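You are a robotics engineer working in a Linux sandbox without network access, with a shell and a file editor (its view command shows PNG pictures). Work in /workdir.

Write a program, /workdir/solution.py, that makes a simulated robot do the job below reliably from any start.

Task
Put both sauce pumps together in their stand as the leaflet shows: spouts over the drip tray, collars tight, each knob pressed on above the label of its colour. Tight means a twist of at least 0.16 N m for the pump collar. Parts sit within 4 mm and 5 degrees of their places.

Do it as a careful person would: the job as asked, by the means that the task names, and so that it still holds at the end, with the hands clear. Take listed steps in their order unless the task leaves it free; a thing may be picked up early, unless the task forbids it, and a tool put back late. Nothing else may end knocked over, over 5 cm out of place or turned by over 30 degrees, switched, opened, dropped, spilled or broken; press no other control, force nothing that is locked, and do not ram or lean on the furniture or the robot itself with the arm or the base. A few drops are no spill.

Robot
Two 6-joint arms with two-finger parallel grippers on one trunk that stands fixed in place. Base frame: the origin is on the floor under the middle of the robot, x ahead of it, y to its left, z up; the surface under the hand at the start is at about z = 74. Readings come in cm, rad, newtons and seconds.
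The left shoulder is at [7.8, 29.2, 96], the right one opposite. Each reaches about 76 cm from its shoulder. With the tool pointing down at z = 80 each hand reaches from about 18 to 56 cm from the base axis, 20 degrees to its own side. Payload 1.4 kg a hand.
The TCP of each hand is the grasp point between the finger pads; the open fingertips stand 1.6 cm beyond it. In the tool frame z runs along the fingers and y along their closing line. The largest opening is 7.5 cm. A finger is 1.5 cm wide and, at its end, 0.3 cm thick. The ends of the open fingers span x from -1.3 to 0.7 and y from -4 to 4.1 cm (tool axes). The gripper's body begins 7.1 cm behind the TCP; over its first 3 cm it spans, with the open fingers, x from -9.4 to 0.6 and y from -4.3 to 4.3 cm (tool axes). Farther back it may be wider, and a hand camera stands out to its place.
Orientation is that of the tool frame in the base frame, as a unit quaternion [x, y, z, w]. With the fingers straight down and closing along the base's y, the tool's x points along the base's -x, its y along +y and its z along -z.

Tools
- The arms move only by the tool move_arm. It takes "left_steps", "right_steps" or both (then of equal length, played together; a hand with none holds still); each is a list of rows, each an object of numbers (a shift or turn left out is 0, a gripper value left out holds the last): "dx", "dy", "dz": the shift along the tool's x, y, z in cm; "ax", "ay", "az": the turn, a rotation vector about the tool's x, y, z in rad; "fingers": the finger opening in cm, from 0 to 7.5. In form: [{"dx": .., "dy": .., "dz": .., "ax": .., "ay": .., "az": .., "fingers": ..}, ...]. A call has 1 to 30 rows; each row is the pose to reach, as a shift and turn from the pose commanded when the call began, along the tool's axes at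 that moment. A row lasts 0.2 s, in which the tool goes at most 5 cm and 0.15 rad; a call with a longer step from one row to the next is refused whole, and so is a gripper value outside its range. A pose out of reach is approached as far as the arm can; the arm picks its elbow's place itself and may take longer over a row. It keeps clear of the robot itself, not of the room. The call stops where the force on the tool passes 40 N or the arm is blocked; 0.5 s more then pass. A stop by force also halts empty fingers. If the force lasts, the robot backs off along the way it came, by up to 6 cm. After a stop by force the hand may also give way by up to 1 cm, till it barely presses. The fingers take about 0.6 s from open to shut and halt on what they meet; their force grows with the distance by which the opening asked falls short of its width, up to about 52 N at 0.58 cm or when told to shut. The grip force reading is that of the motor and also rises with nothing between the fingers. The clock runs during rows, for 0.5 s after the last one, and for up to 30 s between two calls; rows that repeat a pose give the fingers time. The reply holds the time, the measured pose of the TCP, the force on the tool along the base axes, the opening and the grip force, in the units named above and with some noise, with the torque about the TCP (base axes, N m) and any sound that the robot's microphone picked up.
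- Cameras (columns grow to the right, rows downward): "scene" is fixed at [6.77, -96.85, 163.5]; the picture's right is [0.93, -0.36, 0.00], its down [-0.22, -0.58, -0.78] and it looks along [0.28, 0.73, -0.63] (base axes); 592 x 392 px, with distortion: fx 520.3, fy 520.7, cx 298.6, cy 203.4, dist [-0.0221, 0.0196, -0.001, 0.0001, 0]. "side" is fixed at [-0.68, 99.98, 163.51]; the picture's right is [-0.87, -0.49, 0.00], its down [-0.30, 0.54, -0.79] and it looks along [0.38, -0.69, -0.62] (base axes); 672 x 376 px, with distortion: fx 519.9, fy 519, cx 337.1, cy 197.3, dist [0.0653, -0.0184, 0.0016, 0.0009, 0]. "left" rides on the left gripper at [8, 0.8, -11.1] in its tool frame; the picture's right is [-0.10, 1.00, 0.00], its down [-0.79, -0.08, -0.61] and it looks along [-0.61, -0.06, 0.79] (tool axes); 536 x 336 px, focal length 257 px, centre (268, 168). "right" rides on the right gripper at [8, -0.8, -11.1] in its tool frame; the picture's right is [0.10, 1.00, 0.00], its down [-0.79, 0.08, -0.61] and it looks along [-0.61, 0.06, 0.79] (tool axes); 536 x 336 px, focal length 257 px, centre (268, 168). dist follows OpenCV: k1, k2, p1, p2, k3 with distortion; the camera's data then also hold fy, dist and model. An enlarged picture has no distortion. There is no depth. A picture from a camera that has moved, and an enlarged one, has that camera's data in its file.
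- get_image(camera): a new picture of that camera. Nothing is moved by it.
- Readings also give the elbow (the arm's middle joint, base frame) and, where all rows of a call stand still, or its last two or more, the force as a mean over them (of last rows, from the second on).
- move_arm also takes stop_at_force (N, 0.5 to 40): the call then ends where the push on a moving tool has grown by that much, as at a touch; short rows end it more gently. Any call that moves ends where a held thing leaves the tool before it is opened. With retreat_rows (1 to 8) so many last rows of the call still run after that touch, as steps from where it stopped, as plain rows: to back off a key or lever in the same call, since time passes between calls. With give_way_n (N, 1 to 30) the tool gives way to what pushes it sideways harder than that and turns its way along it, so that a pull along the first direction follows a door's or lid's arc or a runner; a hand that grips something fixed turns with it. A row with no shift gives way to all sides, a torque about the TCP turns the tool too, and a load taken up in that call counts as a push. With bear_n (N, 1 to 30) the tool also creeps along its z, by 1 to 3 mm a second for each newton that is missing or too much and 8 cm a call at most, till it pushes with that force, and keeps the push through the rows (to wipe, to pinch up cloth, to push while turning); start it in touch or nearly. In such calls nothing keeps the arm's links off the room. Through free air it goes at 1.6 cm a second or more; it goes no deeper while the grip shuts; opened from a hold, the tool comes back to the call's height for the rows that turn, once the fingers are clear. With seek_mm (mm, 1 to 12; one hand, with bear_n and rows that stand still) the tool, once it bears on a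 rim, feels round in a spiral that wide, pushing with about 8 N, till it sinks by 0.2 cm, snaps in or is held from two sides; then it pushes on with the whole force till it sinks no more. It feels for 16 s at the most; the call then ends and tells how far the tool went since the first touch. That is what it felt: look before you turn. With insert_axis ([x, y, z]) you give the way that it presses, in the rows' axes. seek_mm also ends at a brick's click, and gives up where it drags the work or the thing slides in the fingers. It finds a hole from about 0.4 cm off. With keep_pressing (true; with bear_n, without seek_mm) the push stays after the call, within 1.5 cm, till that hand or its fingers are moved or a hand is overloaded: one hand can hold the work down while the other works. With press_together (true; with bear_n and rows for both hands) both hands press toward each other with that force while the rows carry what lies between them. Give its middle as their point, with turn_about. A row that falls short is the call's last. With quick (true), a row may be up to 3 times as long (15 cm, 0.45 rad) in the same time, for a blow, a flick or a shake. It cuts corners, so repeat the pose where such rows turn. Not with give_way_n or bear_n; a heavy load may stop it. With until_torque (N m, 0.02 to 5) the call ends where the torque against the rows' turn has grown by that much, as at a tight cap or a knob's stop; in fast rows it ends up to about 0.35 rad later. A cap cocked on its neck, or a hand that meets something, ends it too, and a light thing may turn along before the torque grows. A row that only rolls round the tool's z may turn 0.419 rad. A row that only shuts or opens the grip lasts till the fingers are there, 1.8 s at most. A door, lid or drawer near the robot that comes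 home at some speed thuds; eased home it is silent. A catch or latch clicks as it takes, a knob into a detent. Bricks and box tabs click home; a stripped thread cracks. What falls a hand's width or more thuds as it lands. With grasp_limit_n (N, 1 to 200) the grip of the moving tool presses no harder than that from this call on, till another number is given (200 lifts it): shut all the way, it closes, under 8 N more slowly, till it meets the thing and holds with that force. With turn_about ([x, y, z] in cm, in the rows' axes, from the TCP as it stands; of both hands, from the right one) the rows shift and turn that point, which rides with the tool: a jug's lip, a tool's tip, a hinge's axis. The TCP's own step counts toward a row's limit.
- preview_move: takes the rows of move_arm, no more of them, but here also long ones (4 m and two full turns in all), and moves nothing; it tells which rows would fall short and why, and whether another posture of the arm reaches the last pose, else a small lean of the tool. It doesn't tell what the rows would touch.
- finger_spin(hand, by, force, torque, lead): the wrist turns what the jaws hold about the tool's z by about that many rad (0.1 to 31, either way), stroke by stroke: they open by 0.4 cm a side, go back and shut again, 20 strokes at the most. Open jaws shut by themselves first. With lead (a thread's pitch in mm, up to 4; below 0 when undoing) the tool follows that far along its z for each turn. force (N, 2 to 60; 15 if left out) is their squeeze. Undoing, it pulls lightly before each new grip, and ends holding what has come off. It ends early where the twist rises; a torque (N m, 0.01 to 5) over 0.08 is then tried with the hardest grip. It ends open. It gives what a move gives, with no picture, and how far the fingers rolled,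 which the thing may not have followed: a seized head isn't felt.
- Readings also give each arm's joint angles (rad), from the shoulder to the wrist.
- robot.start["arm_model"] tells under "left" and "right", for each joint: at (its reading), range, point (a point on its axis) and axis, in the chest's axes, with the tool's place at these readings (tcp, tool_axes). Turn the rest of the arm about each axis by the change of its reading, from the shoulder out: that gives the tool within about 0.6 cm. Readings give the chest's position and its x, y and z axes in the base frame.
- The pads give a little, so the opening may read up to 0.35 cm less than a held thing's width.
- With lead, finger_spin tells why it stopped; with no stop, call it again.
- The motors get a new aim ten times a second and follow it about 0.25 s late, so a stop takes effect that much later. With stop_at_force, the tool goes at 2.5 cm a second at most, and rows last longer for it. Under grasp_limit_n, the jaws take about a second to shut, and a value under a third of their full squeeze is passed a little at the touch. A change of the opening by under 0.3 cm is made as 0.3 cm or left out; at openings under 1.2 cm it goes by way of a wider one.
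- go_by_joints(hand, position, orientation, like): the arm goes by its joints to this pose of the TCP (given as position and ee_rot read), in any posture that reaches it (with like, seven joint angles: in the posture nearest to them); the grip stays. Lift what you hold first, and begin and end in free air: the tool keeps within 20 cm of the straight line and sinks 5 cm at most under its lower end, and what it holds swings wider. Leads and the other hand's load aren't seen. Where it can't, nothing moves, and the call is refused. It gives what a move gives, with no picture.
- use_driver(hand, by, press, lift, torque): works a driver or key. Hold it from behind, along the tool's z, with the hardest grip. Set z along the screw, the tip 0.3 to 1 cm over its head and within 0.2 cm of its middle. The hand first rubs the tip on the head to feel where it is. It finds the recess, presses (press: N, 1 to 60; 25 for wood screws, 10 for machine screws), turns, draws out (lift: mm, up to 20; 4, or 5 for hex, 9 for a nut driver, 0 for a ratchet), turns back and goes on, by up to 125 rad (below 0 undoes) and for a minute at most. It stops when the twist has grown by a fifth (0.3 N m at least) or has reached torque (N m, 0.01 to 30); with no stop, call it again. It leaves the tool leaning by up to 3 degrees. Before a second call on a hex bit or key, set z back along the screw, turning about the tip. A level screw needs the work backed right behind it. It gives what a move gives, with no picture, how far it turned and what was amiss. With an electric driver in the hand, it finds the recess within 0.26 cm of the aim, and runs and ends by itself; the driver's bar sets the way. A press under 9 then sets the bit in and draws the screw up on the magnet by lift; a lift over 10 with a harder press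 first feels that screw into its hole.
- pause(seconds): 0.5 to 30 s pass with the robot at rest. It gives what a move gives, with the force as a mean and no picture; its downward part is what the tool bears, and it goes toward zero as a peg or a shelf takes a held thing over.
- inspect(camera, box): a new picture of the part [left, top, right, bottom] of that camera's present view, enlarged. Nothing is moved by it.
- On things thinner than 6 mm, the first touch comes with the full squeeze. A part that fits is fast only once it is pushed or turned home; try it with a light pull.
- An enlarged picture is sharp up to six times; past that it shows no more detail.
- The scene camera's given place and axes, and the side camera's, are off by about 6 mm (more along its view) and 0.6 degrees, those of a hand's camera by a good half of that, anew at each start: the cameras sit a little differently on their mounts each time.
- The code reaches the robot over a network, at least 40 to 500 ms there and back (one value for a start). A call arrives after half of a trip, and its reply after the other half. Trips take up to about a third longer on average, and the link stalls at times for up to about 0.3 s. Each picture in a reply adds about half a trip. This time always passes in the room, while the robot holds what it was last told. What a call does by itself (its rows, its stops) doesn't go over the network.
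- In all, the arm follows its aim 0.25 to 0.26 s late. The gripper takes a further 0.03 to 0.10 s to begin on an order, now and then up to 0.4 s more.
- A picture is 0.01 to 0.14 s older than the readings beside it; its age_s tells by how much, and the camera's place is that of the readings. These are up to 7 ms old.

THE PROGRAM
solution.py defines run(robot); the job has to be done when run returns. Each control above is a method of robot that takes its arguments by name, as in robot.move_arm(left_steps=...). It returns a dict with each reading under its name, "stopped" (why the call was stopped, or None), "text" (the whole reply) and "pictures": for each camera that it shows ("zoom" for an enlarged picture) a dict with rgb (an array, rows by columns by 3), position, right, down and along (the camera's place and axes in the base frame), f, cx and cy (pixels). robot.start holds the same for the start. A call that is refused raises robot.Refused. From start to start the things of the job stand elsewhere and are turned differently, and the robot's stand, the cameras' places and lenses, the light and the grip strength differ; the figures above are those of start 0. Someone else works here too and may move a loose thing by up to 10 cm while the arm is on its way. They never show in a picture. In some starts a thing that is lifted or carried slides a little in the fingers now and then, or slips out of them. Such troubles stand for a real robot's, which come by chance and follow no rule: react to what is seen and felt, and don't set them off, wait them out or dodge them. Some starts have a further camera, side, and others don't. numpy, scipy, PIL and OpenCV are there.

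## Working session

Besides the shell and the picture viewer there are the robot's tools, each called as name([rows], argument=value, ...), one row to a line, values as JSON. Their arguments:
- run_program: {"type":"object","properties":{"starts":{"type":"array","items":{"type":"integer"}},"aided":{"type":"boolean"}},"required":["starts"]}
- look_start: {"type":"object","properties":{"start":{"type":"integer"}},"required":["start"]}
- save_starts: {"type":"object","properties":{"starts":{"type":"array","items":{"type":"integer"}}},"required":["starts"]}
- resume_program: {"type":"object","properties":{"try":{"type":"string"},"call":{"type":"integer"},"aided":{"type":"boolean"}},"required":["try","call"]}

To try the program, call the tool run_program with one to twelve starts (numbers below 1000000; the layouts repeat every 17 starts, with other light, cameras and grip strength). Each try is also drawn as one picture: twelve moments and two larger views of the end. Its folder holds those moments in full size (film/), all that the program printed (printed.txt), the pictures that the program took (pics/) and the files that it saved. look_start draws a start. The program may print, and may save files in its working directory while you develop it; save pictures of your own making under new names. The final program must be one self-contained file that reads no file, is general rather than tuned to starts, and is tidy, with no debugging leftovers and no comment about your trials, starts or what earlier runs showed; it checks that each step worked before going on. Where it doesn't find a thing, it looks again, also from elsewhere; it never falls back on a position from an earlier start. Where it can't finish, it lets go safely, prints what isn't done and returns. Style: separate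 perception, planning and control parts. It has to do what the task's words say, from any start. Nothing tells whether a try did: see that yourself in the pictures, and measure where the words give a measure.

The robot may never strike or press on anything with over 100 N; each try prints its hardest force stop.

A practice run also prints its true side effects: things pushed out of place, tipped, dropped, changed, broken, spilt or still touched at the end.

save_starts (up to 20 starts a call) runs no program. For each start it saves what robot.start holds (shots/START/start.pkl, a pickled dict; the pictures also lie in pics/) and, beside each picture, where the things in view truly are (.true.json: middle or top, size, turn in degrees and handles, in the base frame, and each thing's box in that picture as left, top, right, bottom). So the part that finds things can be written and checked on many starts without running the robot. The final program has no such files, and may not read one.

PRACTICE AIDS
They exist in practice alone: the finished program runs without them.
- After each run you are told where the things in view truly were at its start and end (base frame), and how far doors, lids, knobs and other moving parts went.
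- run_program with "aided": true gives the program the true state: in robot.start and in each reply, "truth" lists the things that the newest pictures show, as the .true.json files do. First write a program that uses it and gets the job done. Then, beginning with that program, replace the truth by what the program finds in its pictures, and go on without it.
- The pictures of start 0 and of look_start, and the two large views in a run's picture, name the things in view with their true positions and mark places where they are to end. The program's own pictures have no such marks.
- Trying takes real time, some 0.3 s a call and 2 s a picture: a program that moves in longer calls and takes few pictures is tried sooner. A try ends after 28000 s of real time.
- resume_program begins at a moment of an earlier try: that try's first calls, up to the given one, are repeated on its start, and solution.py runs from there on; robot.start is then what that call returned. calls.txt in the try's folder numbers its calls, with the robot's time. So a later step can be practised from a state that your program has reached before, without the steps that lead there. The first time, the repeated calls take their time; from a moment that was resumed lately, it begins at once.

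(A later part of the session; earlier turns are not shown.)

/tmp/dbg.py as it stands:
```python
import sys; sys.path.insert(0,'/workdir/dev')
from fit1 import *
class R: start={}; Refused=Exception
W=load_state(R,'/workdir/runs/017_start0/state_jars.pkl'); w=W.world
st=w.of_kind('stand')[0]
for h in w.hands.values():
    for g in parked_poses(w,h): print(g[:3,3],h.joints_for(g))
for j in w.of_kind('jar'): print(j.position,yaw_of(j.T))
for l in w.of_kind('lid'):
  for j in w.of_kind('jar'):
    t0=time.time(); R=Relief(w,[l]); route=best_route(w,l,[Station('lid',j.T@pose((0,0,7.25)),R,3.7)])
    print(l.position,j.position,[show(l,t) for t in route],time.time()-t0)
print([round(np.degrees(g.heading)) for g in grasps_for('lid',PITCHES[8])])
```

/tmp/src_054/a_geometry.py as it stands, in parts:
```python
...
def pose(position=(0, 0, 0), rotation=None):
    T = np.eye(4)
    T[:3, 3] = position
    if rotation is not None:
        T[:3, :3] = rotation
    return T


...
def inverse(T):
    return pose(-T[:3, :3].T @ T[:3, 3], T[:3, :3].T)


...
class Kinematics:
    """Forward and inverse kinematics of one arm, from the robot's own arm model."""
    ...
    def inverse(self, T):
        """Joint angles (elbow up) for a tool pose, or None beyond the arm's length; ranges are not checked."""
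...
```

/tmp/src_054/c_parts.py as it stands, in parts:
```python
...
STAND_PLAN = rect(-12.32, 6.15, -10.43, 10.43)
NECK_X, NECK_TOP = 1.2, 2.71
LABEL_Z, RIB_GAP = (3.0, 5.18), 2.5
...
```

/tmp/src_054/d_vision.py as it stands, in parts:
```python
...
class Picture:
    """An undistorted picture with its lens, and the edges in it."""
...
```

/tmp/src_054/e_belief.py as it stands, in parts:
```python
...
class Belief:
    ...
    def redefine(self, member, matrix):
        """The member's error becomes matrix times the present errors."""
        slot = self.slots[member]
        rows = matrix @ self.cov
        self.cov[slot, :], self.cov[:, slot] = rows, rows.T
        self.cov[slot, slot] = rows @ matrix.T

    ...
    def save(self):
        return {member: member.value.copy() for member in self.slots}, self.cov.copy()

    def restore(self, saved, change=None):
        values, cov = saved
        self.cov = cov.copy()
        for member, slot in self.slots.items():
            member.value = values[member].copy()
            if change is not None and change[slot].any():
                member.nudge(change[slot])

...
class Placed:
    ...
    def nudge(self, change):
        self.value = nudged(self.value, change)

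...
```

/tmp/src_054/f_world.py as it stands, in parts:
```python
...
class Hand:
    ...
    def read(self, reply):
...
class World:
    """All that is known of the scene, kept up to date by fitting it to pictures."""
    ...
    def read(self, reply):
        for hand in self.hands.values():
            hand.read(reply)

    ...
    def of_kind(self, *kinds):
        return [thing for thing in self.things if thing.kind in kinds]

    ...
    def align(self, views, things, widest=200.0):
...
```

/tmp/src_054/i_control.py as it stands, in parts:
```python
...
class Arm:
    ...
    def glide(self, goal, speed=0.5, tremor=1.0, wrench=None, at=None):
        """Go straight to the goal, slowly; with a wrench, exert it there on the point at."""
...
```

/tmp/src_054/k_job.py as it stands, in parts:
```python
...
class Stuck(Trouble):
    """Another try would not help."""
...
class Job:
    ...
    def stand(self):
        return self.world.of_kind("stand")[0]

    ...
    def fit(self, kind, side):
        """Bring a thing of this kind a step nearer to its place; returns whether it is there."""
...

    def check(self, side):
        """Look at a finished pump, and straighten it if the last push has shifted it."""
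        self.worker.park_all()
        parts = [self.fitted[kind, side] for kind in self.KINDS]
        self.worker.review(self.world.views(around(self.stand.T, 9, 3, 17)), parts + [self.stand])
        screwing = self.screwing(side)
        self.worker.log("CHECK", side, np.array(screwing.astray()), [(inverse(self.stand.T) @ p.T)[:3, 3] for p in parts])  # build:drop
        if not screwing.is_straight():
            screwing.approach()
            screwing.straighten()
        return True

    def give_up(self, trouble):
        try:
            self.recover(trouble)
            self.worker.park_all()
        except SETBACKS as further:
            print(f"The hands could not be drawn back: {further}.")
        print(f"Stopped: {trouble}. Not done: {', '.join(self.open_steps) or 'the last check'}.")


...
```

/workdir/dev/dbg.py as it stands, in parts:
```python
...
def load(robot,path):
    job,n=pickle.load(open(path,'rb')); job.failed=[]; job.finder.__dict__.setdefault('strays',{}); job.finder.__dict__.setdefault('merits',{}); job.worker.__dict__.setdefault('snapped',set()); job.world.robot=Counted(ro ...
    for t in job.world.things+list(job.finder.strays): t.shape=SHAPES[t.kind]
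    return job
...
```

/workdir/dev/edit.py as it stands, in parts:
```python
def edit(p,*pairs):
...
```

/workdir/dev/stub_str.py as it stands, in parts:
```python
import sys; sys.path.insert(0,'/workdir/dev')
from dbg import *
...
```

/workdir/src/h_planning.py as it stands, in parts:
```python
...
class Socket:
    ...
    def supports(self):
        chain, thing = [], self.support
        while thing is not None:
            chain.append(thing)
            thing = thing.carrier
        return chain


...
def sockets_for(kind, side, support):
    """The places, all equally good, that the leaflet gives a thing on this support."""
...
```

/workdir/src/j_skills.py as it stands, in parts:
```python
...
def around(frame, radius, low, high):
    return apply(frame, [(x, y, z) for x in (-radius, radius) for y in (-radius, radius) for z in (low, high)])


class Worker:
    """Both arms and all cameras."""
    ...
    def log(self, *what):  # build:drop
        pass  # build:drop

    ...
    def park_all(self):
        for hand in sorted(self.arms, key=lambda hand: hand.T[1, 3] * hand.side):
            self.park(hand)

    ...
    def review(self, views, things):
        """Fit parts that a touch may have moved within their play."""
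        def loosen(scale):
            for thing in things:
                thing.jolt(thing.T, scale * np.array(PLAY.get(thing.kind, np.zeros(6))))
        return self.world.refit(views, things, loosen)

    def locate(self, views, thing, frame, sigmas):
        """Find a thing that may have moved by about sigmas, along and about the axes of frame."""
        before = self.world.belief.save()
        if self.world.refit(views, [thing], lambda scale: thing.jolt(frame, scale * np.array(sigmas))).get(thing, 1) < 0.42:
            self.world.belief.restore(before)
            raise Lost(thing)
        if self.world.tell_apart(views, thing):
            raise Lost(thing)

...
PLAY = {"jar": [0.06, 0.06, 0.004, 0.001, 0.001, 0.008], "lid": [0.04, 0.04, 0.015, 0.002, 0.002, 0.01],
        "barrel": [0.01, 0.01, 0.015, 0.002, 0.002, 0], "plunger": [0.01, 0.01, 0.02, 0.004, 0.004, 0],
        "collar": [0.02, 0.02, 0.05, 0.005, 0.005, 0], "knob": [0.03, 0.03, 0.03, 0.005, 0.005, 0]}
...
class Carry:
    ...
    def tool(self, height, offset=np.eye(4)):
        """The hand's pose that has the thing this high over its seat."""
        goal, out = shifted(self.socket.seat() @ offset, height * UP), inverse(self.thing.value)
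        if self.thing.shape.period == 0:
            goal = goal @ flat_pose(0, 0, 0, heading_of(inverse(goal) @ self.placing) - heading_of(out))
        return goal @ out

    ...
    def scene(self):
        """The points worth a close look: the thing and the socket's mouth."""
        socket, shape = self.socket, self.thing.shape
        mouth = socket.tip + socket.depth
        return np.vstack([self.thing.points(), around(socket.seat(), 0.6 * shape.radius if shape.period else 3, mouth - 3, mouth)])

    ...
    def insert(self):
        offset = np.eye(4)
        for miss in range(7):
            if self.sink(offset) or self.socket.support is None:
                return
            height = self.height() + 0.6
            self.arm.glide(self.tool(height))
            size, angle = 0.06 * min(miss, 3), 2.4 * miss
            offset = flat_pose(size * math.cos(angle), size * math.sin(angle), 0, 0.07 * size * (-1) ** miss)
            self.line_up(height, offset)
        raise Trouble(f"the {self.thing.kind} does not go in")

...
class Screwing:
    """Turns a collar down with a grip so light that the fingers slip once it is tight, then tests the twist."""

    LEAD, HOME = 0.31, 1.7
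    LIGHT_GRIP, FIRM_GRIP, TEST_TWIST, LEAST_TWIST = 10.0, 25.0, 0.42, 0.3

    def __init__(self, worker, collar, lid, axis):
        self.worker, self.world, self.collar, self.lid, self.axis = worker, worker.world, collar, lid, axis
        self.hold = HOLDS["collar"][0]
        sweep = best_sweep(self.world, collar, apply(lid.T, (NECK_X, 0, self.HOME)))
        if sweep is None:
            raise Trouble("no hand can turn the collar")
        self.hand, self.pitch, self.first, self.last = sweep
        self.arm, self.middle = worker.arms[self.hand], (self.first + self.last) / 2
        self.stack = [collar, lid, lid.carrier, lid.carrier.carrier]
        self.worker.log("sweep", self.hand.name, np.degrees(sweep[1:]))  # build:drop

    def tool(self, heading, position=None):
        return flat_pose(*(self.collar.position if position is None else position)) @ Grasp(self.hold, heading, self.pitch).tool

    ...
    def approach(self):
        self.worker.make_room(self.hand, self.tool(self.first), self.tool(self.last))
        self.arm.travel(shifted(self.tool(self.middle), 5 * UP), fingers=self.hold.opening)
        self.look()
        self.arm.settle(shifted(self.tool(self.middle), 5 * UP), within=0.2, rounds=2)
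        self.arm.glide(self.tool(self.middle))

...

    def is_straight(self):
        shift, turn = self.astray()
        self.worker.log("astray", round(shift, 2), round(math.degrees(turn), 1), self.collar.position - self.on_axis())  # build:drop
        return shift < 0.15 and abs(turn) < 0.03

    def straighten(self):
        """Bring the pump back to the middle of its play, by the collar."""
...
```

```bash
cd /workdir; cat src/e_belief.py; grep -n "class Socket" -A75 src/h_planning.py; sed -n 10,135p src/f_world.py
```

```text
from d_vision import *  # build:drop

# ---------------------------------------------------------------- perception: the joint estimate


def twist_about(origin, axes=np.eye(3)):
    """From a shift and a turn about origin (along axes) to a twist about the base frame's origin."""
    lever = cross(origin, axes.T).T
    return np.block([[axes, lever], [np.zeros((3, 3)), axes]])


def nudged(T, change):
    return pose(T[:3, 3] + change[:3], rot(change[3:]) @ T[:3, :3])


class Belief:
    """One Gaussian over all that is uncertain: things, cameras and the arms' hidden errors.

    A member has a value and a method nudge(change); its error has a slot in the covariance.
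    """

    def __init__(self):
        self.slots, self.cov = {}, np.zeros((0, 0))
        self.random = np.random.default_rng(0)

    def add(self, member, sigmas):
        n, m = len(self.cov), len(sigmas)
        self.slots[member] = slice(n, n + m)
        self.cov = np.pad(self.cov, (0, m))
        self.loosen(member, sigmas)

    def drop(self, member):
        slot = self.slots.pop(member)
        size = slot.stop - slot.start
        self.cov = np.delete(np.delete(self.cov, slot, 0), slot, 1)
        self.slots = {m: s if s.start < slot.start else slice(s.start - size, s.stop - size) for m, s in self.slots.items()}

    def loosen(self, member, sigmas):
        slot = self.slots[member]
        self.cov[slot, slot] += np.diag(np.square(sigmas))

    def redefine(self, member, matrix):
        """The member's error becomes matrix times the present errors."""
        slot = self.slots[member]
        rows = matrix @ self.cov
        self.cov[slot, :], self.cov[:, slot] = rows, rows.T
        self.cov[slot, slot] = rows @ matrix.T

    def spread_over(self, member, block):
        matrix = np.zeros((len(block), len(self.cov)))
        matrix[:, self.slots[member]] = block
        return matrix

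    def save(self):
        return {member: member.value.copy() for member in self.slots}, self.cov.copy()

    def restore(self, saved, change=None):
        values, cov = saved
        self.cov = cov.copy()
        for member, slot in self.slots.items():
            member.value = values[member].copy()
            if change is not None and change[slot].any():
                member.nudge(change[slot])

    def measure(self, matrix, residual, sigmas):
        """Take in that matrix times the errors was found to be residual."""
        gain = np.linalg.solve(matrix @ self.cov @ matrix.T + np.diag(np.square(sigmas)), matrix @ self.cov).T
        self.restore(self.save(), gain @ residual)
        self.cov -= gain @ matrix @ self.cov
        self.cov = (self.cov + self.cov.T) / 2


class Placed:
    """Something with an uncertain pose, in the base frame or in that of a carrier."""

    def __init__(self, belief, T, sigmas, carrier=None):
        self.belief, self.value, self.carrier = belief, T.copy(), carrier
        belief.add(self, sigmas)

    @property
    def T(self):
        return self.value if self.carrier is None else self.carrier.T @ self.value

    @property
    def position(self):
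        return self.T[:3, 3]

    def nudge(self, change):
        self.value = nudged(self.value, change)

    def twist(self):
        """How the errors in the belief move it."""
        if self.carrier is None:
            return self.belief.spread_over(self, twist_about(self.position))
        return self.carrier.twist() + self.belief.spread_over(self, twist_about(self.position, self.carrier.T[:3, :3]))

    def jolt(self, frame, sigmas):
        """It may have shifted along, and turned about, the axes of frame."""
        slot, axes = self.belief.slots[self], np.eye(3) if self.carrier is None else self.carrier.T[:3, :3]
        root = np.linalg.solve(twist_about(self.position, axes), twist_about(frame[:3, 3], frame[:3, :3])) * sigmas
        self.belief.cov[slot, slot] += root @ root.T

    def motion_in(self, other, frame):
        """How the errors move it against another member (None: the room), along and about the axes of frame."""
        twist = self.twist() if other is None else self.twist() - other.twist()
        return np.linalg.solve(twist_about(frame[:3, 3], frame[:3, :3]), twist)

    def doubt(self, other, frame):  # build:drop
        motion = self.motion_in(other, frame)  # build:drop
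        return np.sqrt(np.maximum(((motion @ self.belief.cov) * motion).sum(1), 0))  # build:drop

    def hand_to(self, carrier):
        """Let it ride with another carrier (None: the room) from where it is now."""
        T, twist = self.T, self.twist()
        frame = np.eye(4) if carrier is None else carrier.T
        if carrier is not None:
            twist = twist - carrier.twist()
        self.value, self.carrier = inverse(frame) @ T, carrier
        self.belief.redefine(self, np.linalg.solve(twist_about(T[:3, 3], frame[:3, :3]), twist))


class Alignment:
    """Fits the belief to the edges of some things in several views (a picture for each camera) at once."""

    MODEL_ERROR = 0.025
    SPREADS = (16, 8, 4, 2, 1)

    def __init__(self, belief, views, things, blockers):
        self.belief, self.views, self.blockers = belief, views, blockers
        self.things = list(things)
        self.prior = belief.save()
        self.change = np.zeros(len(belief.cov))
        self.trace()
        self.met, self.support, self.surprise, self.score = {}, {}, 0.0, 0.0

    def trace(self):
        around = [(b, b.shape, b.T) for b in self.blockers]
        traced = {(camera, t): Outline(picture, camera.T, t.shape, t.T, [(s, T) for b, s, T in around if b is not t])
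                  for camera, picture in self.views.items() for t in self.things}
        self.outlines = {key: outline for key, outline in traced.items() if len(outline) >= 6}

    def move_to(self, change):
        self.change = change
        self.belief.restore(self.prior, change)
        for (camera, thing), outline in self.outlines.items():
            outline.project(inverse(camera.T) @ thing.T)

    def samples(self, root):
        """For each view: its picture, and some edge points with their normals and their motion along root."""
        for camera, picture in self.views.items():
            parts = [(o.pixels, o.normals, o.motion(camera.T) @ ((thing.twist() - camera.twist()) @ root))
                     for (seen_by, thing), o in self.outlines.items() if seen_by is camera]
            if parts:
                pixels, normals, motion = map(np.concatenate, zip(*parts))
                chosen = np.sort(self.belief.random.permutation(len(pixels))[:220 if len(self.views) == 1 else 130])
                yield picture, pixels[chosen], normals[chosen], motion[chosen].reshape(-1, root.shape[1])

    def search(self, widest):
        """Try many poses within the prior, from coarse to fine, and move to the best."""
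        values, vectors = np.linalg.eigh(self.prior[1])
        root = vectors[:, values > 1e-12] * np.sqrt(values[values > 1e-12])
        samples = list(self.samples(root))
        motion = np.vstack([sample[-1] for sample in samples])
        squares, modes = np.linalg.eigh(2 * motion.T @ motion / len(motion))
        count = min(8, int((squares > 0.5).sum()))
        if count == 0:
            return 0.0
        sizes, modes = np.sqrt(squares[::-1][:count]), modes.T[::-1][:count]
        here = modes @ np.linalg.lstsq(root, self.change, rcond=None)[0]
        best, width = np.zeros((1, count)), np.minimum(1.5, widest / sizes)
        for spread in [s for s in self.SPREADS if s <= max(1, min(widest, sizes[0]) / 2)] + [1]:
            tries = best[self.belief.random.integers(len(best), size=900)]
            tries = np.vstack([best, tries + width * self.belief.random.normal(size=tries.shape)])
            score = -0.25 * ((tries + here) ** 2).sum(1)
            for picture, pixels, normals, motion in samples:
                moved = pixels + (tries @ (modes @ motion.T)).reshape(len(tries), -1, 2)
                score += 40 * min(1.0, len(pixels) / 120) ** 0.5 * picture.edge_score(moved, normals, spread).mean(1)
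            best = self.distinct(tries[np.argsort(-score)[:80]], sizes / spread)
            width = np.minimum(0.7, 0.6 * spread / sizes)
        self.move_to(self.change + root @ modes.T @ best[0])
        return float(np.linalg.norm(best[0] * sizes))

    @staticmethod
    def distinct(ranked, scale, most=6):
        kept = [ranked[0]]
        for candidate in ranked[1:]:
            if len(kept) < most and np.linalg.norm((np.array(kept) - candidate) * scale, axis=1).min() > 1.0:
                kept.append(candidate)
        return np.array(kept)

    def step(self, reach):
        """One robust Gauss-Newton step towards the nearest edges."""
        n = len(self.change)
        information, pull = np.zeros((n, n)), np.zeros(n)
        for (camera, thing), outline in self.outlines.items():
            offset, strength, doubt = outline.match(reach)
            scale, twist = outline.picture.f / outline.local[:, 2], thing.twist() - camera.twist()
            tolerance = np.maximum(0.7 * reach, 1.5 * self.MODEL_ERROR * scale)
            trust = strength / (1 + (offset / tolerance) ** 2) ** 2
            company = np.bincount(outline.runs, trust)[outline.runs]
            weight = trust / (0.3 + company * (0.04 + doubt ** 2 + (self.MODEL_ERROR * scale) ** 2))
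            rows = np.einsum("ni,nij->nj", outline.normals, outline.motion(camera.T))
            information += twist.T @ ((rows.T * weight) @ rows) @ twist
            pull += twist.T @ (rows.T @ (weight * offset))
            self.met[camera, thing] = float(outline.met(offset, strength).mean())
        cov = self.prior[1]
        blend_in = np.linalg.inv(np.eye(n) + information @ cov)
        dual = blend_in @ (pull + information @ self.change)
        self.move_to(cov @ dual)
        self.surprise = math.sqrt(max(0.0, dual @ self.change))
        self.posterior = (cov @ blend_in + blend_in.T @ cov) / 2

    def share_met(self, things):
        """What share of these things' edges the pictures bear out."""
        keys = [key for key in self.met if key[1] in things]
        return float(np.average([self.met[key] for key in keys], weights=[len(self.outlines[key]) ** 0.7 for key in keys]))

    def run(self, widest=200.0):
        for _ in range(2):
            moved = self.search(widest) if self.outlines else 0
            if moved > 3:
                self.trace()
            if moved < 10:
                break
            widest = 0.25 * moved + 2
        if self.outlines:
            for reach in (3.0, 2.0, 1.5, 1.2, 1.2):
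                self.step(reach)
            self.support = {thing: self.share_met([thing]) for _, thing in self.met}
            self.score = self.share_met(self.things)
        return self

    def accept(self):
        self.belief.cov = self.posterior

    def reject(self):
        self.belief.restore(self.prior)
235:class Socket:
236-    """A place for a thing: its point at the height tip meets the point mouth of the support, then sinks by depth.
237-
238-    It is first lowered at standoff from there (support's axes); rest is the way it lies, if not upright.
239-    """
240-
241-    SLACK = {"collar": 0.45, "knob": 0.35, "lid": 0.22}
242-
243-    def __init__(self, kind, support, mouth, depth=0.0, tip=0.0, yaw=0.0, standoff=(0, 0, 0), rest=np.eye(4)):
244-        self.kind, self.support, self.mouth, self.depth, self.tip, self.yaw = kind, support, mouth, depth, tip, yaw
245-        self.standoff, self.rest, self.slack = self.frame()[:3, :3] @ standoff, rest, self.SLACK.get(kind, 0.3)
246-
247-    def frame(self):
248-        return np.eye(4) if self.support is None else self.support.T
249-
250-    def seat(self):
251-        frame = self.frame()
252-        return flat_pose(*(apply(frame, self.mouth) - (self.tip + self.depth) * UP), yaw_of(frame) + self.yaw) @ self.rest
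253-
254-    def way_in(self):
255-        """The shifts from the seat at which the thing goes down."""
256-        return [np.zeros(3)] + [self.standoff + self.depth * UP] * bool(self.standoff.any())
257-
258-    def holds(self, thing):
259-        off = inverse(self.seat()) @ thing.T
260-        square = tilt_of(off) < 0.045 and abs(yaw_of(off)) < 0.15 if thing.shape.period else tilt_of(off) < 0.1
261-        return square and abs(off[2, 3]) < self.slack and np.hypot(*off[:2, 3]) < 0.6
262-
263-    def station(self, relief):
264-        return Station(self.kind, self.seat(), relief, max(6.0, self.tip + self.depth + 3), self)
265-
266-    def supports(self):
267-        chain, thing = [], self.support
268-        while thing is not None:
269-            chain.append(thing)
270-            thing = thing.carrier
271-        return chain
272-
273-
274-SUPPORTS = {"tray": "stand", "jar": "stand", "lid": "jar", "barrel": "lid", "plunger": "barrel", "collar": "plunger",
275-            "knob": "plunger"}
276-
277-
278-def sockets_for(kind, side, support):
279-    """The places, all equally good, that the leaflet gives a thing on this support."""
280-    if kind == "tray":
281-        return [Socket(kind, support, (LEDGE_X, 0, 1.16), 1.16 - STAND_FLOOR, yaw=yaw, standoff=(-2, 0, 0))
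282-                for yaw in (0, math.pi)]
283-    if kind == "jar":
284-        return [Socket(kind, support, (0, side * BAY_Y, 5.58), 5.58 - STAND_FLOOR, yaw=yaw) for yaw in (0, math.pi)]
285-    if kind == "lid":
286-        return [Socket(kind, support, (0, 0, 7.98), 0.71, yaw=math.pi * (support.T[0, 0] < 0))]
287-    mouth, depth, tip = {"barrel": ((NECK_X, 0, NECK_TOP), 8.78, 0), "plunger": ((0, 0, 10.13), 9.53, 0),
288-                         "collar": ((0, 0, 13.4), 3.3, 2.33), "knob": ((0, 0, 13.4), 1.1, 0)}[kind]
289-    return [Socket(kind, support, mouth, depth, tip)]
290-
291-
292-def table_spots(thing, relief, most=8, rest=np.eye(4)):
293-    """Roomy places on the table where the thing can be set down, at several turns."""
294-    grid = np.array([(x, y, TABLE) for x in np.arange(30, 66, 1.5) for y in np.arange(-45, 46, 1.5)])
295-    room = relief.table_room()[relief.cells(grid)]
296-    at, period = HOLDS[thing.kind][0].at if thing.kind == "lid" else (0, 0), thing.shape.period
297-    yaws = np.arange(0, period - 0.01, math.radians(20 if period > 4 else 15)) if period else [0.0]
298-    if tilt_of(rest) > 0:
299-        yaws = np.radians(np.arange(0, 360, 45))
300-    cloud, spots = apply(rest, thing.shape.surface(1.0)), []
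301-    merit = np.minimum(room, thing.shape.radius + 6) - 0.08 * np.abs(grid[:, 0] - 47) - 99 * (room < 3.5)
302-    for _ in range(most):
303-        k = merit.argmax()
304-        if merit[k] < 0:
305-            break
306-        for T in (flat_pose(*grid[k], yaw) @ pose((-at[0], -at[1], 0)) for yaw in yaws):
307-            if relief.table_room()[relief.cells(apply(T, cloud))].min() > 1.2:
308-                spots.append(Socket(thing.kind, None, T[:3, 3], yaw=yaw_of(T), rest=rest).station(relief))
309-        merit[np.linalg.norm(grid - grid[k], axis=1) < 9] = -99
310-    return spots
class Hand:
    """Where a hand truly is, from its readings and the arm's hidden errors.

    The errors are: the place of the base, and for each joint an offset, a sag under load, a gain and some play.
    """

    PLAY = np.array([0.001, 0.0013, 0.0013, 0.001, 0.001, 0.001])
    SIGMAS = np.concatenate([[0.9, 0.6, 0.2, 0.006, 0.01, 0.005], [0.008, 0.008, 0.008, 0.04, 0.035, 0.055],
                             [0, 0.0007, 0.0007, 0.01, 0.01, 0.01], [0.003] * 6, PLAY])

    def __init__(self, belief, name, start):
        self.belief, self.name, self.side = belief, name, HANDS[name]
        self.kinematics = Kinematics(start["arm_model"][name], start["chest position"], start["chest axes"])
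        self.value, self.q, self.opening = np.zeros(30), None, OPEN
        belief.add(self, self.SIGMAS)
        self.read(start)

    def read(self, reply):
        q = np.array(reply[self.name + "_joint angles"], float)[Kinematics.MOVING]
        if self.q is not None:
            kept = np.concatenate([np.ones(24), np.exp(-np.abs(q - self.q) / 0.03)])
            self.value = self.value * kept
            self.belief.redefine(self, self.belief.spread_over(self, np.diag(kept)))
            self.belief.loosen(self, self.SIGMAS * np.sqrt(1.00001 - kept ** 2))
        self.q, self.opening, self.known = q, float(reply[self.name + "_opening"]), None
        self.nominal = self.kinematics.forward(q)
        self.rounding = pose(self.nominal[:3, :3].T @ (reply[self.name + "_position"] - self.nominal[:3, 3]))
        self.terms = self.error_terms(q)

    def error_terms(self, q):
        return np.array([np.ones(6), self.kinematics.load(q), q - self.kinematics.at, np.ones(6)])

    def base(self):
        at = pose(self.kinematics.base)
        return nudged(at, self.value[:6]) @ inverse(at)

    def true_joints(self, q, terms):
        return q + (self.value[6:].reshape(4, 6) * terms).sum(0)

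    def pose_at(self, q):
        return self.base() @ self.kinematics.forward(self.true_joints(q, self.error_terms(q)))

    def joints_for(self, T):
        """The readings at which the hand truly has this pose; None if it is too far."""
        true = self.kinematics.inverse(inverse(self.base()) @ T)
        return None if true is None else 2 * true - self.true_joints(true, self.error_terms(true))

    def rough_joints(self, T):
        """As joints_for, but quicker, for planning."""
        true = self.kinematics.inverse(inverse(self.base()) @ T)
        return None if true is None else true - self.value[6:12]

    def solved(self):
        if self.known is None or not np.array_equal(self.known[0], self.value):
            q, base = self.true_joints(self.q, self.terms), self.base()
            points, axes, T = self.kinematics.joints_in_space(q)
            points, axes = apply(base, points), axes @ base[:3, :3].T
            self.known = self.value.copy(), base @ T @ self.rounding, np.vstack([cross(points, axes).T, axes.T]), points
        return self.known[1:]

    @property
    def T(self):
        return self.solved()[0]

    @property
    def shape(self):
        return hand_shape(round(self.opening, 1), self.side, 0.12)

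    def nudge(self, change):
        self.value = self.value + change

    def twist(self):
        joints = self.solved()[1]
        return self.belief.spread_over(self, np.hstack([twist_about(self.kinematics.base)] + [joints * t for t in self.terms]))

    def links(self):
        """The arm, roughly, in the base frame."""
        T, _, p = self.solved()
        wrist, lens = apply(T, self.kinematics.wrist_in_tool), apply(T, LENS + [0.6, 0.8 * self.side, -1.6])
        return Body(Shape([rod(p[0], p[1] + UP, 5, ""), rod(p[1], p[2], 4.5, ""), rod(p[2] + 3 * UP, p[3], 5, ""),
                           rod(p[3], wrist, 4.2, ""), rod(wrist, 2.2 * p[4] - 1.2 * wrist, 3.6, ""),
                           rod(lens, lens + UP, 1.2, "")]), np.eye(4))


class Body:
    def __init__(self, shape, T):
        self.shape, self.T = shape, T


class Thing(Placed):
    def __init__(self, belief, kind, T, sigmas):
        super().__init__(belief, T, sigmas)
        self.kind, self.shape, self.colour = kind, SHAPES[kind], None

    def points(self):
        return apply(self.T, self.shape.surface(2.0))

    def shows_yaw(self):
        return self.shape.period > 0 or abs(self.T[2, 2]) < 0.99


class Camera(Placed):
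    def __init__(self, belief, name, data, hand=None):
        picture = Picture(data)
        self.name, self.f, self.centre, self.size = name, picture.f, picture.centre, picture.size
        if hand is None:
            super().__init__(belief, picture.stated, [0.7] * 3 + [0.009] * 3)
        else:
            self.mount = inverse(hand.nominal @ hand.rounding) @ picture.stated
            super().__init__(belief, self.mount, [0.2] * 3 + [0.005] * 3, hand)
            self.jolt(self.T, [0.15, 0.15, 0.5, 0, 0, 0])

    def frame(self, points=None, most=6.0):
        """The box of the picture that holds these points, or None if they are out of view."""
        if points is None:
            return [0.0, 0.0, *map(float, self.size)]
        local = apply(inverse(self.T), points)
        local = local[local[:, 2] > 2]
        pixels = self.centre + 0.5 + self.f * local[:, :2] / local[:, 2:]
        if np.all((pixels > 0) & (pixels < self.size), axis=1).sum() < 0.25 * len(points):
            return None
        low, high = np.maximum(pixels.min(0), 0), np.minimum(pixels.max(0), self.size)
        half = self.size / 2 * np.clip((1.1 * (high - low) / self.size).max(), 1 / most, 1)
        middle = np.clip((low + high) / 2, half, self.size - half)
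        return [float(v) for v in np.clip(np.concatenate([middle - half, middle + half]), 0, np.tile(self.size, 2))]
```

```bash
cd /workdir; for d in runs/0[3-6]*; do n=$(ls $d/state_*knob*.pkl 2>/dev/null | wc -l); [ $n = 2 ] && echo -n "$(basename $d) "; done; echo; ls runs/060_start191 | grep -v "^v0\|^v1\|state\|poor"; nproc
```

```text
034_start25 034_start29 034_start31 034_start36 034_start38 036_start32 036_start33 036_start40 036_start52 036_start54 036_start56 036_start61 036_start64 038_start80 038_start82 038_start83 038_start84 038_start85 038_start86 038_start88 038_start89 038_start90 038_start91 039_start103 039_start104 039_start105 039_start106 039_start92 039_start93 039_start94 039_start95 039_start96 039_start97 039_start98 043_start122 043_start123 043_start124 043_start125 043_start126 043_start127 043_start128 043_start129 043_start130 043_start131 043_start132 043_start133 048_start134 048_start135 048_start136 048_start137 048_start138 048_start139 048_start140 048_start141 048_start142 048_start143 048_start144 048_start145 052_start156 054_start163 054_start164 054_start165 054_start173 057_start165 057_start166 057_start167 057_start168 060_start191 
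calls.txt
film
film.png
ground.png
log.txt
pics
printed.txt
solution.py
2
```

```bash
cd /workdir; cp -r src /tmp/src_058; cat > /tmp/ed.py <<'E'
import sys; sys.path.insert(0,'/workdir/dev')
from edit import edit
edit('src/j_skills.py',
('''    def locate(self, views, thing, frame, sigmas):''',
'''    def reseat(self, views, seats):
        """Fit a stack of parts anew from their seats, in case the belief clings to wrong edges; the better fit is kept.

        For each part, from the lowest up, seats holds a function that gives its seat.
        """
        belief, things = self.world.belief, [*seats, *self.world.of_kind("stand")]
        score, before = self.world.align(views, things).score, belief.save()
        for thing, seat in seats.items():
            thing.value = inverse(thing.carrier.T) @ seat()
            belief.redefine(thing, np.zeros((6, len(belief.cov))))
            belief.loosen(thing, 3 * np.array(PLAY[thing.kind]))
        fresh = [self.world.align(views, things).score for _ in range(2)]
        self.log("reseat", np.array([score, *fresh]))  # build:drop
        if fresh[-1] < score + 0.01:
            belief.restore(before)

    def locate(self, views, thing, frame, sigmas):'''),
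('''    def is_straight(self):
''','''    def is_straight(self, leeway=1.0):
'''),
('''return shift < 0.15 and abs(turn) < 0.03''','''return shift < 0.15 * leeway and abs(turn) < 0.03 * leeway'''))
edit('src/k_job.py',
(('''    def check(self, side):''','''    def give_up('''),
'''    def seat_of(self, thing, side):
        """Where a part belongs in the finished pump."""
        if thing.kind == "collar":
            return thing.carrier.T @ pose((NECK_X, 0, Screwing.HOME))
        return min((socket.seat() for socket in sockets_for(thing.kind, side, thing.carrier)), key=lambda T: gap(T, thing.T)[1])

    def examine(self, side):
        self.worker.park_all()
        parts = [self.fitted[kind, side] for kind in self.KINDS]
        views = self.world.views(around(self.stand.T, 9, 3, 17))
        self.worker.review(views, parts + [self.stand])
        self.worker.reseat(views, {part: functools.partial(self.seat_of, part, side) for part in parts})
        self.worker.log("CHECK", side, [(inverse(self.stand.T) @ p.T)[:3, 3] for p in parts])  # build:drop

    def check(self, side):
        """See that a finished pump stands in its place, and straighten it if a push has shifted it."""
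        for attempt, leeway in enumerate((1.0, 1.5, 2.0, 2.3)):
            if attempt:
                screwing = self.screwing(side)
                screwing.approach()
                screwing.straighten()
            self.examine(side)
            if self.screwing(side).is_straight(leeway):
                return True
        raise Stuck("a pump could not be centred in its bay")

'''))
E
cat dev/edit.py; python3 /tmp/ed.py; sed -n '/def seat_of/,/def run/p' src/k_job.py
```

```text
def edit(p,*pairs):
    p='/workdir/'+p; s=open(p).read()
    for a,b in pairs:
        if isinstance(a,tuple):
            i=s.index(a[0]); j=s.index(a[1],i) if a[1] else len(s); s=s[:i]+b+s[j:]
        else:
            assert s.count(a)==1,(s.count(a),a); s=s.replace(a,b)
    open(p,'w').write(s)
    def seat_of(self, thing, side):
        """Where a part belongs in the finished pump."""
        if thing.kind == "collar":
            return thing.carrier.T @ pose((NECK_X, 0, Screwing.HOME))
        return min((socket.seat() for socket in sockets_for(thing.kind, side, thing.carrier)), key=lambda T: gap(T, thing.T)[1])

    def examine(self, side):
        self.worker.park_all()
        parts = [self.fitted[kind, side] for kind in self.KINDS]
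        views = self.world.views(around(self.stand.T, 9, 3, 17))
        self.worker.review(views, parts + [self.stand])
        self.worker.reseat(views, {part: functools.partial(self.seat_of, part, side) for part in parts})
        self.worker.log("CHECK", side, [(inverse(self.stand.T) @ p.T)[:3, 3] for p in parts])  # build:drop

    def check(self, side):
        """See that a finished pump stands in its place, and straighten it if a push has shifted it."""
        for attempt, leeway in enumerate((1.0, 1.5, 2.0, 2.3)):
            if attempt:
                screwing = self.screwing(side)
                screwing.approach()
                screwing.straighten()
            self.examine(side)
            if self.screwing(side).is_straight(leeway):
                return True
        raise Stuck("a pump could not be centred in its bay")

    def give_up(self, trouble):
        try:
            self.recover(trouble)
            self.worker.park_all()
        except SETBACKS as further:
            print(f"The hands could not be drawn back: {further}.")
        print(f"Stopped: {trouble}. Not done: {', '.join(self.open_steps) or 'the last check'}.")


def run(robot):
```

```bash
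cd /workdir; cat > /tmp/an/c.py <<'E'
import sys,glob,json; sys.path.insert(0,'/workdir/dev')
from dbg import *
import dbg
World.note=lambda *a:None; World.refit=dbg._refit
LOG=[]
Worker.log=lambda s,*a:LOG.append(a)
class Rb: start={}; Refused=Exception
def setup(d):
    st=sorted(glob.glob(d+'/state_*knob*.pkl'))[-1]; n=int(st.split('state_')[1][:4])
    job=load(Rb(),st); w=job.world
    calls=[int(l.split()[0]) for l in open(d+'/calls.txt') if 'inspect' in l]
    files=sorted(glob.glob(d+'/pics/*_zoom.png'),key=lambda p:int(p.split('/')[-1].split('_')[0])); m=dict(zip(calls,files))
    if len(files)!=len(calls): return None
    first=min(c for c in calls if c>n); views={}
    for c in range(first,first+4):
        if c not in m: break
        data=json.load(open(m[c][:-3]+'json')); data['rgb']=cv2.imread(m[c])[...,::-1].copy(); p=Picture(data)
        if p.stated[2,3]>140: cam=min([x for x in w.cameras.values() if x.carrier is None],key=lambda x:gap(x.T,p.stated)[0])
        else:
            cam=w.cameras['left' if p.stated[1,3]>0 else 'right']; h=cam.carrier; T=p.stated@inverse(cam.mount); q=h.kinematics.inverse(T)
            if np.abs(q-h.q).max()>.01:
                full=np.zeros(7); full[Kinematics.MOVING]=q
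                h.read({h.name+'_joint angles':full,h.name+'_opening':7.49,h.name+'_position':T[:3,3]})
            h.rounding,h.known=inverse(h.nominal)@T,None
        if cam in views: break
        views[cam]=p
    return job,views
def where(job,side):
    s=job.stand; return np.concatenate([(inverse(s.T)@job.fitted['collar',side].T)[:2,3]-[NECK_X,side*BAY_Y]])
def trial(job,views,side,spoil):
    w=job.world; parts=[job.fitted[k,side] for k in job.KINDS]; saved=w.belief.save()
    spoil(parts); job.worker.review(views,parts+[job.stand]); a=where(job,side)
    job.worker.reseat(views,{p:functools.partial(job.seat_of,p,side) for p in parts}); b=where(job,side)
    w.belief.restore(saved); return a,b,LOG[-1][1]
if __name__=='__main__':
  for d in sys.argv[1:]:
    r=setup(d)
    if not r: print(d,'no pics'); continue
    job,views=r
    for side in(1,-1):
        t0=time.time(); a0,b0,sc=trial(job,views,side,lambda p:None); out=[d[-12:],len(views),'%2d'%side,a0,b0-a0,sc]
        for name,sp in(('pump',lambda p:p[0].nudge(np.array([0,.45,0,0,0,0]))),('col',lambda p:p[4].nudge(np.array([0,.4,0,0,0,0]))),('z',lambda p:p[0].nudge(np.array([0,.4,-.33,0,0,0])))):
            a,b,sc=trial(job,views,side,sp); out+=['|',name,'%.2f %.2f'%(np.linalg.norm(a-a0),np.linalg.norm(b-a0))]
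        print(*out,'t%.0f'%(time.time()-t0),flush=True)
E
(timeout 200 python3 /tmp/an/c.py runs/048_start13[4-9] > /tmp/an/o1 2>&1 &  timeout 200 python3 /tmp/an/c.py runs/057_start16[5-8] runs/060_start191 runs/054_start173 > /tmp/an/o2 2>&1; wait); cat /tmp/an/o1 /tmp/an/o2 | cut -c1-200
```

```text
048_start134 4  1 [-0.19  0.09] [0. 0.] [0.88 0.88 0.89] | pump 0.03 0.01 | col 0.38 0.01 | z 0.03 0.02 t4
048_start134 4 -1 [-0.05  0.12] [ 0. -0.] [0.87 0.86 0.87] | pump 0.01 0.01 | col 0.41 0.01 | z 0.03 0.03 t3
048_start135 3  1 [-0.02  0.1 ] [ 0. -0.] [0.85 0.86 0.86] | pump 0.01 0.00 | col 0.33 0.00 | z 0.24 0.01 t3
048_start135 3 -1 [-0.11  0.03] [ 0. -0.] [0.88 0.87 0.87] | pump 0.01 0.00 | col 0.19 0.15 | z 0.15 0.06 t2
048_start136 4  1 [-0.31 -0.25] [0. 0.] [0.88 0.89 0.89] | pump 0.01 0.00 | col 0.18 0.00 | z 0.32 0.01 t4
048_start136 4 -1 [-0.03  0.05] [ 0. -0.] [0.89 0.9  0.89] | pump 0.01 0.01 | col 0.04 0.02 | z 0.38 0.01 t3
048_start137 3  1 [-0.11  0.05] [ 0. -0.] [0.88 0.87 0.87] | pump 0.04 0.02 | col 0.39 0.01 | z 0.10 0.03 t3
048_start137 3 -1 [-0.07 -0.03] [0. 0.] [0.86 0.86 0.86] | pump 0.01 0.01 | col 0.34 0.01 | z 0.08 0.01 t2
048_start138 4  1 [-0.05 -0.07] [0. 0.] [0.89 0.89 0.89] | pump 0.00 0.00 | col 0.27 0.00 | z 0.25 0.01 t3
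048_start138 4 -1 [-0.04  0.02] [-0.  0.] [0.87 0.88 0.88] | pump 0.01 0.01 | col 0.35 0.01 | z 0.21 0.01 t3
048_start139 3  1 [-0.12 -0.1 ] [0. 0.] [0.91 0.91 0.91] | pump 0.01 0.01 | col 0.36 0.01 | z 0.09 0.02 t3
048_start139 3 -1 [0.03 0.17] [0. 0.] [0.91 0.91 0.91] | pump 0.00 0.00 | col 0.40 0.00 | z 0.11 0.11 t2
057_start165 3  1 [-0.16  0.03] [ 0. -0.] [0.88 0.88 0.89] | pump 0.00 0.00 | col 0.38 0.01 | z 0.03 0.04 t3
057_start165 3 -1 [-0.04  0.02] [ 0.   -0.01] [0.86 0.89 0.89] | pump 0.00 0.01 | col 0.42 0.01 | z 0.20 0.03 t3
057_start166 4  1 [0.1  0.09] [0. 0.] [0.89 0.89 0.9 ] | pump 0.01 0.00 | col 0.22 0.00 | z 0.38 0.00 t3
057_start166 4 -1 [-0.13  0.  ] [0. 0.] [0.88 0.88 0.87] | pump 0.04 0.02 | col 0.23 0.00 | z 0.38 0.01 t3
057_start167 3  1 [ 0.03 -0.02] [0. 0.] [0.82 0.84 0.84] | pump 0.00 0.01 | col 0.37 0.00 | z 0.15 0.04 t3
057_start167 3 -1 [-0.09 -0.  ] [ 0.01 -0.01] [0.84 0.84 0.86] | pump 0.01 0.01 | col 0.37 0.01 | z 0.07 0.02 t3
057_start168 4  1 [0.08 0.02] [0.01 0.  ] [0.85 0.87 0.87] | pump 0.01 0.01 | col 0.33 0.01 | z 0.30 0.01 t4
057_start168 4 -1 [-0.03  0.07] [0. 0.] [0.86 0.86 0.86] | pump 0.00 0.00 | col 0.36 0.01 | z 0.27 0.01 t4
060_start191 4  1 [-0.21 -0.02] [-0.  0.] [0.88 0.87 0.87] | pump 0.00 0.00 | col 0.36 0.00 | z 0.27 0.00 t3
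060_start191 4 -1 [0.06 0.05] [-0.  0.] [0.86 0.86 0.87] | pump 0.01 0.00 | col 0.35 0.00 | z 0.26 0.01 t3
054_start173 3  1 [-0.01 -0.01] [ 0.   -0.01] [0.88 0.88 0.89] | pump 0.00 0.01 | col 0.36 0.01 | z 0.12 0.03 t3
054_start173 3 -1 [0.   0.02] [ 0. -0.] [0.87 0.9  0.9 ] | pump 0.03 0.00 | col 0.39 0.00 | z 0.21 0.02 t3
```

```bash
cd /workdir; cat > /tmp/ed.py <<'E'
import sys; sys.path.insert(0,'/workdir/dev')
from edit import edit
edit('src/c_parts.py',('NECK_X, NECK_TOP = 1.2, 2.71','NECK_X, NECK_TOP, COLLAR_HOME = 1.2, 2.71, 1.7'))
edit('src/h_planning.py',('''def table_spots(thing''','''def seat_of(part):
    """Where a fitted part belongs on the part that bears it."""
    if part.kind == "collar":
        return part.carrier.T @ pose((NECK_X, 0, COLLAR_HOME))
    seats = [socket.seat() for side in HANDS.values() for socket in sockets_for(part.kind, side, part.carrier)]
    return min(seats, key=lambda seat: sum(gap(seat, part.T)))


def table_spots(thing'''))
edit('src/j_skills.py',
(('''    def reseat(self''','''    def locate(self'''),
'''    def reseat(self, views, stack):
        """Fit a stack (the stand first) anew from its seats, in case the belief clings to wrong edges; keep the better fit."""
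        belief = self.world.belief
        score, before = self.world.align(views, stack).score, belief.save()
        for part in stack[1:]:
            part.value = inverse(part.carrier.T) @ seat_of(part)
            belief.redefine(part, np.zeros((6, len(belief.cov))))
            belief.loosen(part, 3 * np.array(PLAY[part.kind]))
        fresh = [self.world.align(views, stack).score for _ in range(2)]
        self.log("reseat", np.array([score, *fresh]))  # build:drop
        if fresh[-1] < score + 0.01:
            belief.restore(before)

'''),
('''            self.arm.glide(self.tool(height))
''','''            self.arm.glide(self.tool(height))
            if miss == 2:
                self.worker.reseat(self.world.views(self.scene()), self.socket.supports()[::-1])
'''),
('LEAD, HOME = 0.31, 1.7','LEAD = 0.31'))
s=open('/workdir/src/j_skills.py').read().replace('self.HOME','COLLAR_HOME'); open('/workdir/src/j_skills.py','w').write(s)
edit('src/k_job.py',
(('''    def seat_of(self''','''    def check(self'''),
'''    def examine(self, side):
        """Take a good look at a finished pump, with the hands out of the way."""
        self.worker.park_all()
        stack = [self.stand] + [self.fitted[kind, side] for kind in self.KINDS]
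        views = self.world.views(around(self.stand.T, 9, 3, 17))
        self.worker.review(views, stack)
        self.worker.reseat(views, stack)
        self.worker.log("CHECK", side, [(inverse(self.stand.T) @ p.T)[:3, 3] for p in stack[1:]])  # build:drop

'''))
E
python3 /tmp/ed.py; grep -n "HOME" src/*.py | cut -c1-170; sed -i 's/job.worker.reseat(views,{p:functools.partial(job.seat_of,p,side) for p in parts})/job.worker.reseat(views,[job.stand]+parts)/' /tmp/an/c.py
(timeout 200 python3 /tmp/an/c.py runs/048_start14[0-5] runs/054_start16* > /tmp/an/o1 2>&1 &  timeout 200 python3 /tmp/an/c.py runs/043_start12[2-9] > /tmp/an/o2 2>&1; wait); cat /tmp/an/o1 /tmp/an/o2 | cut -c1-200
```

```text
src/c_parts.py:9:NECK_X, NECK_TOP, COLLAR_HOME = 1.2, 2.71, 1.7
src/h_planning.py:295:        return part.carrier.T @ pose((NECK_X, 0, COLLAR_HOME))
src/j_skills.py:396:        sweep = best_sweep(self.world, collar, apply(lid.T, (NECK_X, 0, COLLAR_HOME)))
src/j_skills.py:453:        self.collar.nudge(np.array([0, 0, max(sinking, min(0, COLLAR_HOME - self.height())), 0, 0, 0]))
src/j_skills.py:475:            home = self.height() < COLLAR_HOME + 0.04
src/j_skills.py:484:                elif self.height() > COLLAR_HOME + 0.2:
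048_start140 4  1 [-0.09  0.17] [-0. -0.] [0.88 0.87 0.88] | pump 0.00 0.00 | col 0.31 0.00 | z 0.31 0.00 t3
048_start140 4 -1 [0.01 0.03] [-0.    0.01] [0.86 0.86 0.87] | pump 0.02 0.01 | col 0.33 0.01 | z 0.09 0.01 t3
048_start141 3  1 [0.02 0.17] [ 0. -0.] [0.88 0.88 0.88] | pump 0.00 0.00 | col 0.32 0.00 | z 0.11 0.00 t2
048_start141 3 -1 [-0.03 -0.06] [-0. -0.] [0.87 0.87 0.88] | pump 0.02 0.01 | col 0.34 0.00 | z 0.01 0.01 t2
048_start142 4  1 [-0.13  0.04] [0. 0.] [0.85 0.85 0.86] | pump 0.04 0.00 | col 0.32 0.00 | z 0.29 0.01 t3
048_start142 4 -1 [-0.16  0.04] [-0.  0.] [0.85 0.84 0.85] | pump 0.02 0.01 | col 0.34 0.01 | z 0.23 0.01 t3
048_start143 3  1 [-0.08 -0.01] [ 0. -0.] [0.88 0.87 0.88] | pump 0.00 0.01 | col 0.40 0.01 | z 0.13 0.01 t3
048_start143 3 -1 [0.09 0.08] [0. 0.] [0.86 0.86 0.86] | pump 0.02 0.01 | col 0.05 0.03 | z 0.35 0.01 t2
048_start144 4  1 [-0.17  0.05] [ 0. -0.] [0.87 0.86 0.86] | pump 0.00 0.01 | col 0.39 0.01 | z 0.02 0.00 t3
048_start144 4 -1 [-0.1  -0.04] [ 0. -0.] [0.87 0.87 0.87] | pump 0.00 0.01 | col 0.40 0.01 | z 0.03 0.02 t3
048_start145 3  1 [-0.3  -0.29] [ 0. -0.] [0.89 0.89 0.9 ] | pump 0.00 0.00 | col 0.05 0.03 | z 0.16 0.15 t3
048_start145 3 -1 [-0.15  0.06] [ 0. -0.] [0.89 0.89 0.89] | pump 0.01 0.00 | col 0.31 0.01 | z 0.19 0.03 t2
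054_start163 3  1 [0.08 0.04] [0. 0.] [0.9  0.89 0.9 ] | pump 0.01 0.00 | col 0.21 0.00 | z 0.35 0.00 t3
054_start163 3 -1 [-0.08  0.04] [-0.  0.] [0.88 0.89 0.88] | pump 0.03 0.01 | col 0.28 0.00 | z 0.32 0.32 t3
054_start164 4  1 [-0.12 -0.04] [ 0. -0.] [0.85 0.85 0.85] | pump 0.01 0.01 | col 0.41 0.01 | z 0.25 0.00 t3
054_start164 4 -1 [-0.05 -0.05] [0. 0.] [0.87 0.87 0.87] | pump 0.01 0.00 | col 0.39 0.00 | z 0.24 0.00 t4
054_start165 3  1 [-0.03  0.01] [-0.  0.] [0.88 0.88 0.88] | pump 0.01 0.01 | col 0.32 0.00 | z 0.30 0.29 t3
054_start165 3 -1 [-0.13 -0.04] [-0.   -0.01] [0.81 0.87 0.89] | pump 0.02 0.01 | col 0.40 0.01 | z 0.23 0.05 t3
043_start122 4  1 [-0.28 -0.21] [ 0. -0.] [0.87 0.87 0.88] | pump 0.01 0.01 | col 0.37 0.01 | z 0.01 0.01 t3
043_start122 4 -1 [-0.08  0.05] [0. 0.] [0.87 0.86 0.87] | pump 0.04 0.00 | col 0.36 0.01 | z 0.01 0.00 t3
043_start123 3  1 [ 0.04 -0.08] [-0.  0.] [0.9  0.9  0.91] | pump 0.05 0.00 | col 0.33 0.00 | z 0.43 0.00 t3
043_start123 3 -1 [-0.11  0.01] [-0. -0.] [0.89 0.89 0.9 ] | pump 0.03 0.00 | col 0.38 0.00 | z 0.44 0.00 t2
043_start124 4  1 [-0.    0.03] [ 0.01 -0.01] [0.87 0.88 0.88] | pump 0.00 0.01 | col 0.32 0.01 | z 0.07 0.02 t3
043_start124 4 -1 [-0.06 -0.04] [ 0. -0.] [0.89 0.89 0.9 ] | pump 0.00 0.00 | col 0.35 0.00 | z 0.26 0.01 t3
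043_start125 3  1 [-0.14 -0.02] [-0.01 -0.  ] [0.86 0.87 0.87] | pump 0.03 0.00 | col 0.32 0.01 | z 0.37 0.01 t2
043_start125 3 -1 [-0.13 -0.04] [0. 0.] [0.87 0.86 0.87] | pump 0.01 0.01 | col 0.36 0.01 | z 0.33 0.34 t2
043_start126 4  1 [0.07 0.03] [0. 0.] [0.89 0.88 0.89] | pump 0.00 0.00 | col 0.37 0.00 | z 0.31 0.01 t3
043_start126 4 -1 [0.03 0.08] [-0.  0.] [0.89 0.88 0.89] | pump 0.02 0.01 | col 0.38 0.00 | z 0.28 0.01 t3
043_start127 3  1 [-0.12 -0.01] [-0.  0.] [0.86 0.86 0.87] | pump 0.00 0.00 | col 0.33 0.01 | z 0.23 0.01 t3
043_start127 3 -1 [0.04 0.  ] [ 0. -0.] [0.88 0.86 0.87] | pump 0.00 0.00 | col 0.05 0.03 | z 0.26 0.25 t3
043_start128 4  1 [-0.03  0.03] [ 0. -0.] [0.9 0.9 0.9] | pump 0.00 0.00 | col 0.39 0.00 | z 0.11 0.01 t3
043_start128 4 -1 [-0.26 -0.24] [ 0. -0.] [0.88 0.9  0.9 ] | pump 0.00 0.00 | col 0.37 0.00 | z 0.05 0.04 t4
043_start129 3  1 [0.01 0.01] [-0.  0.] [0.89 0.89 0.89] | pump 0.02 0.01 | col 0.29 0.00 | z 0.42 0.01 t2
043_start129 3 -1 [ 0.02 -0.06] [-0.  0.] [0.85 0.87 0.86] | pump 0.00 0.00 | col 0.30 0.00 | z 0.44 0.00 t3
```

```bash
cd /workdir; grep -h -A1 "TROUBLE" runs/0[45]*/log.txt | grep TROUBLE | sed 's/^\[[0-9]*\] //' | cut -c1-70 | sort | uniq -c | sort -rn | head -20; echo; cat runs/05[89]*/printed.txt | sort | uniq -c | sort -rn
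```

```text
     33 TROUBLE dropped
     21 TROUBLE the knob is not where it was 
     17 TROUBLE the lid is not where it was 
     17 TROUBLE the collar is not where it was 
     16 TROUBLE the jar is not where it was 
     16 TROUBLE the barrel is not where it was 
     13 TROUBLE the arm was stopped on its way 
      8 TROUBLE the tray is not where it was 
      3 TROUBLE the arm was stopped on its way
      2 TROUBLE the arm fell short of a pose 
      1 TROUBLE the tray does not go in
      1 TROUBLE the lid is not where it was
      1 TROUBLE the lid has moved
      1 TROUBLE the jar has moved 
      1 TROUBLE the fingers missed the collar 
      1 TROUBLE something holds the hand back 

     24 Both pumps are put together.
      3 Setback: stopped in row 6 (left hand): the held thing left the tool; the commanded pose is now the measured one.
      1 Setback: the tray is not where it was.
      1 Setback: the collar does not go in.
```

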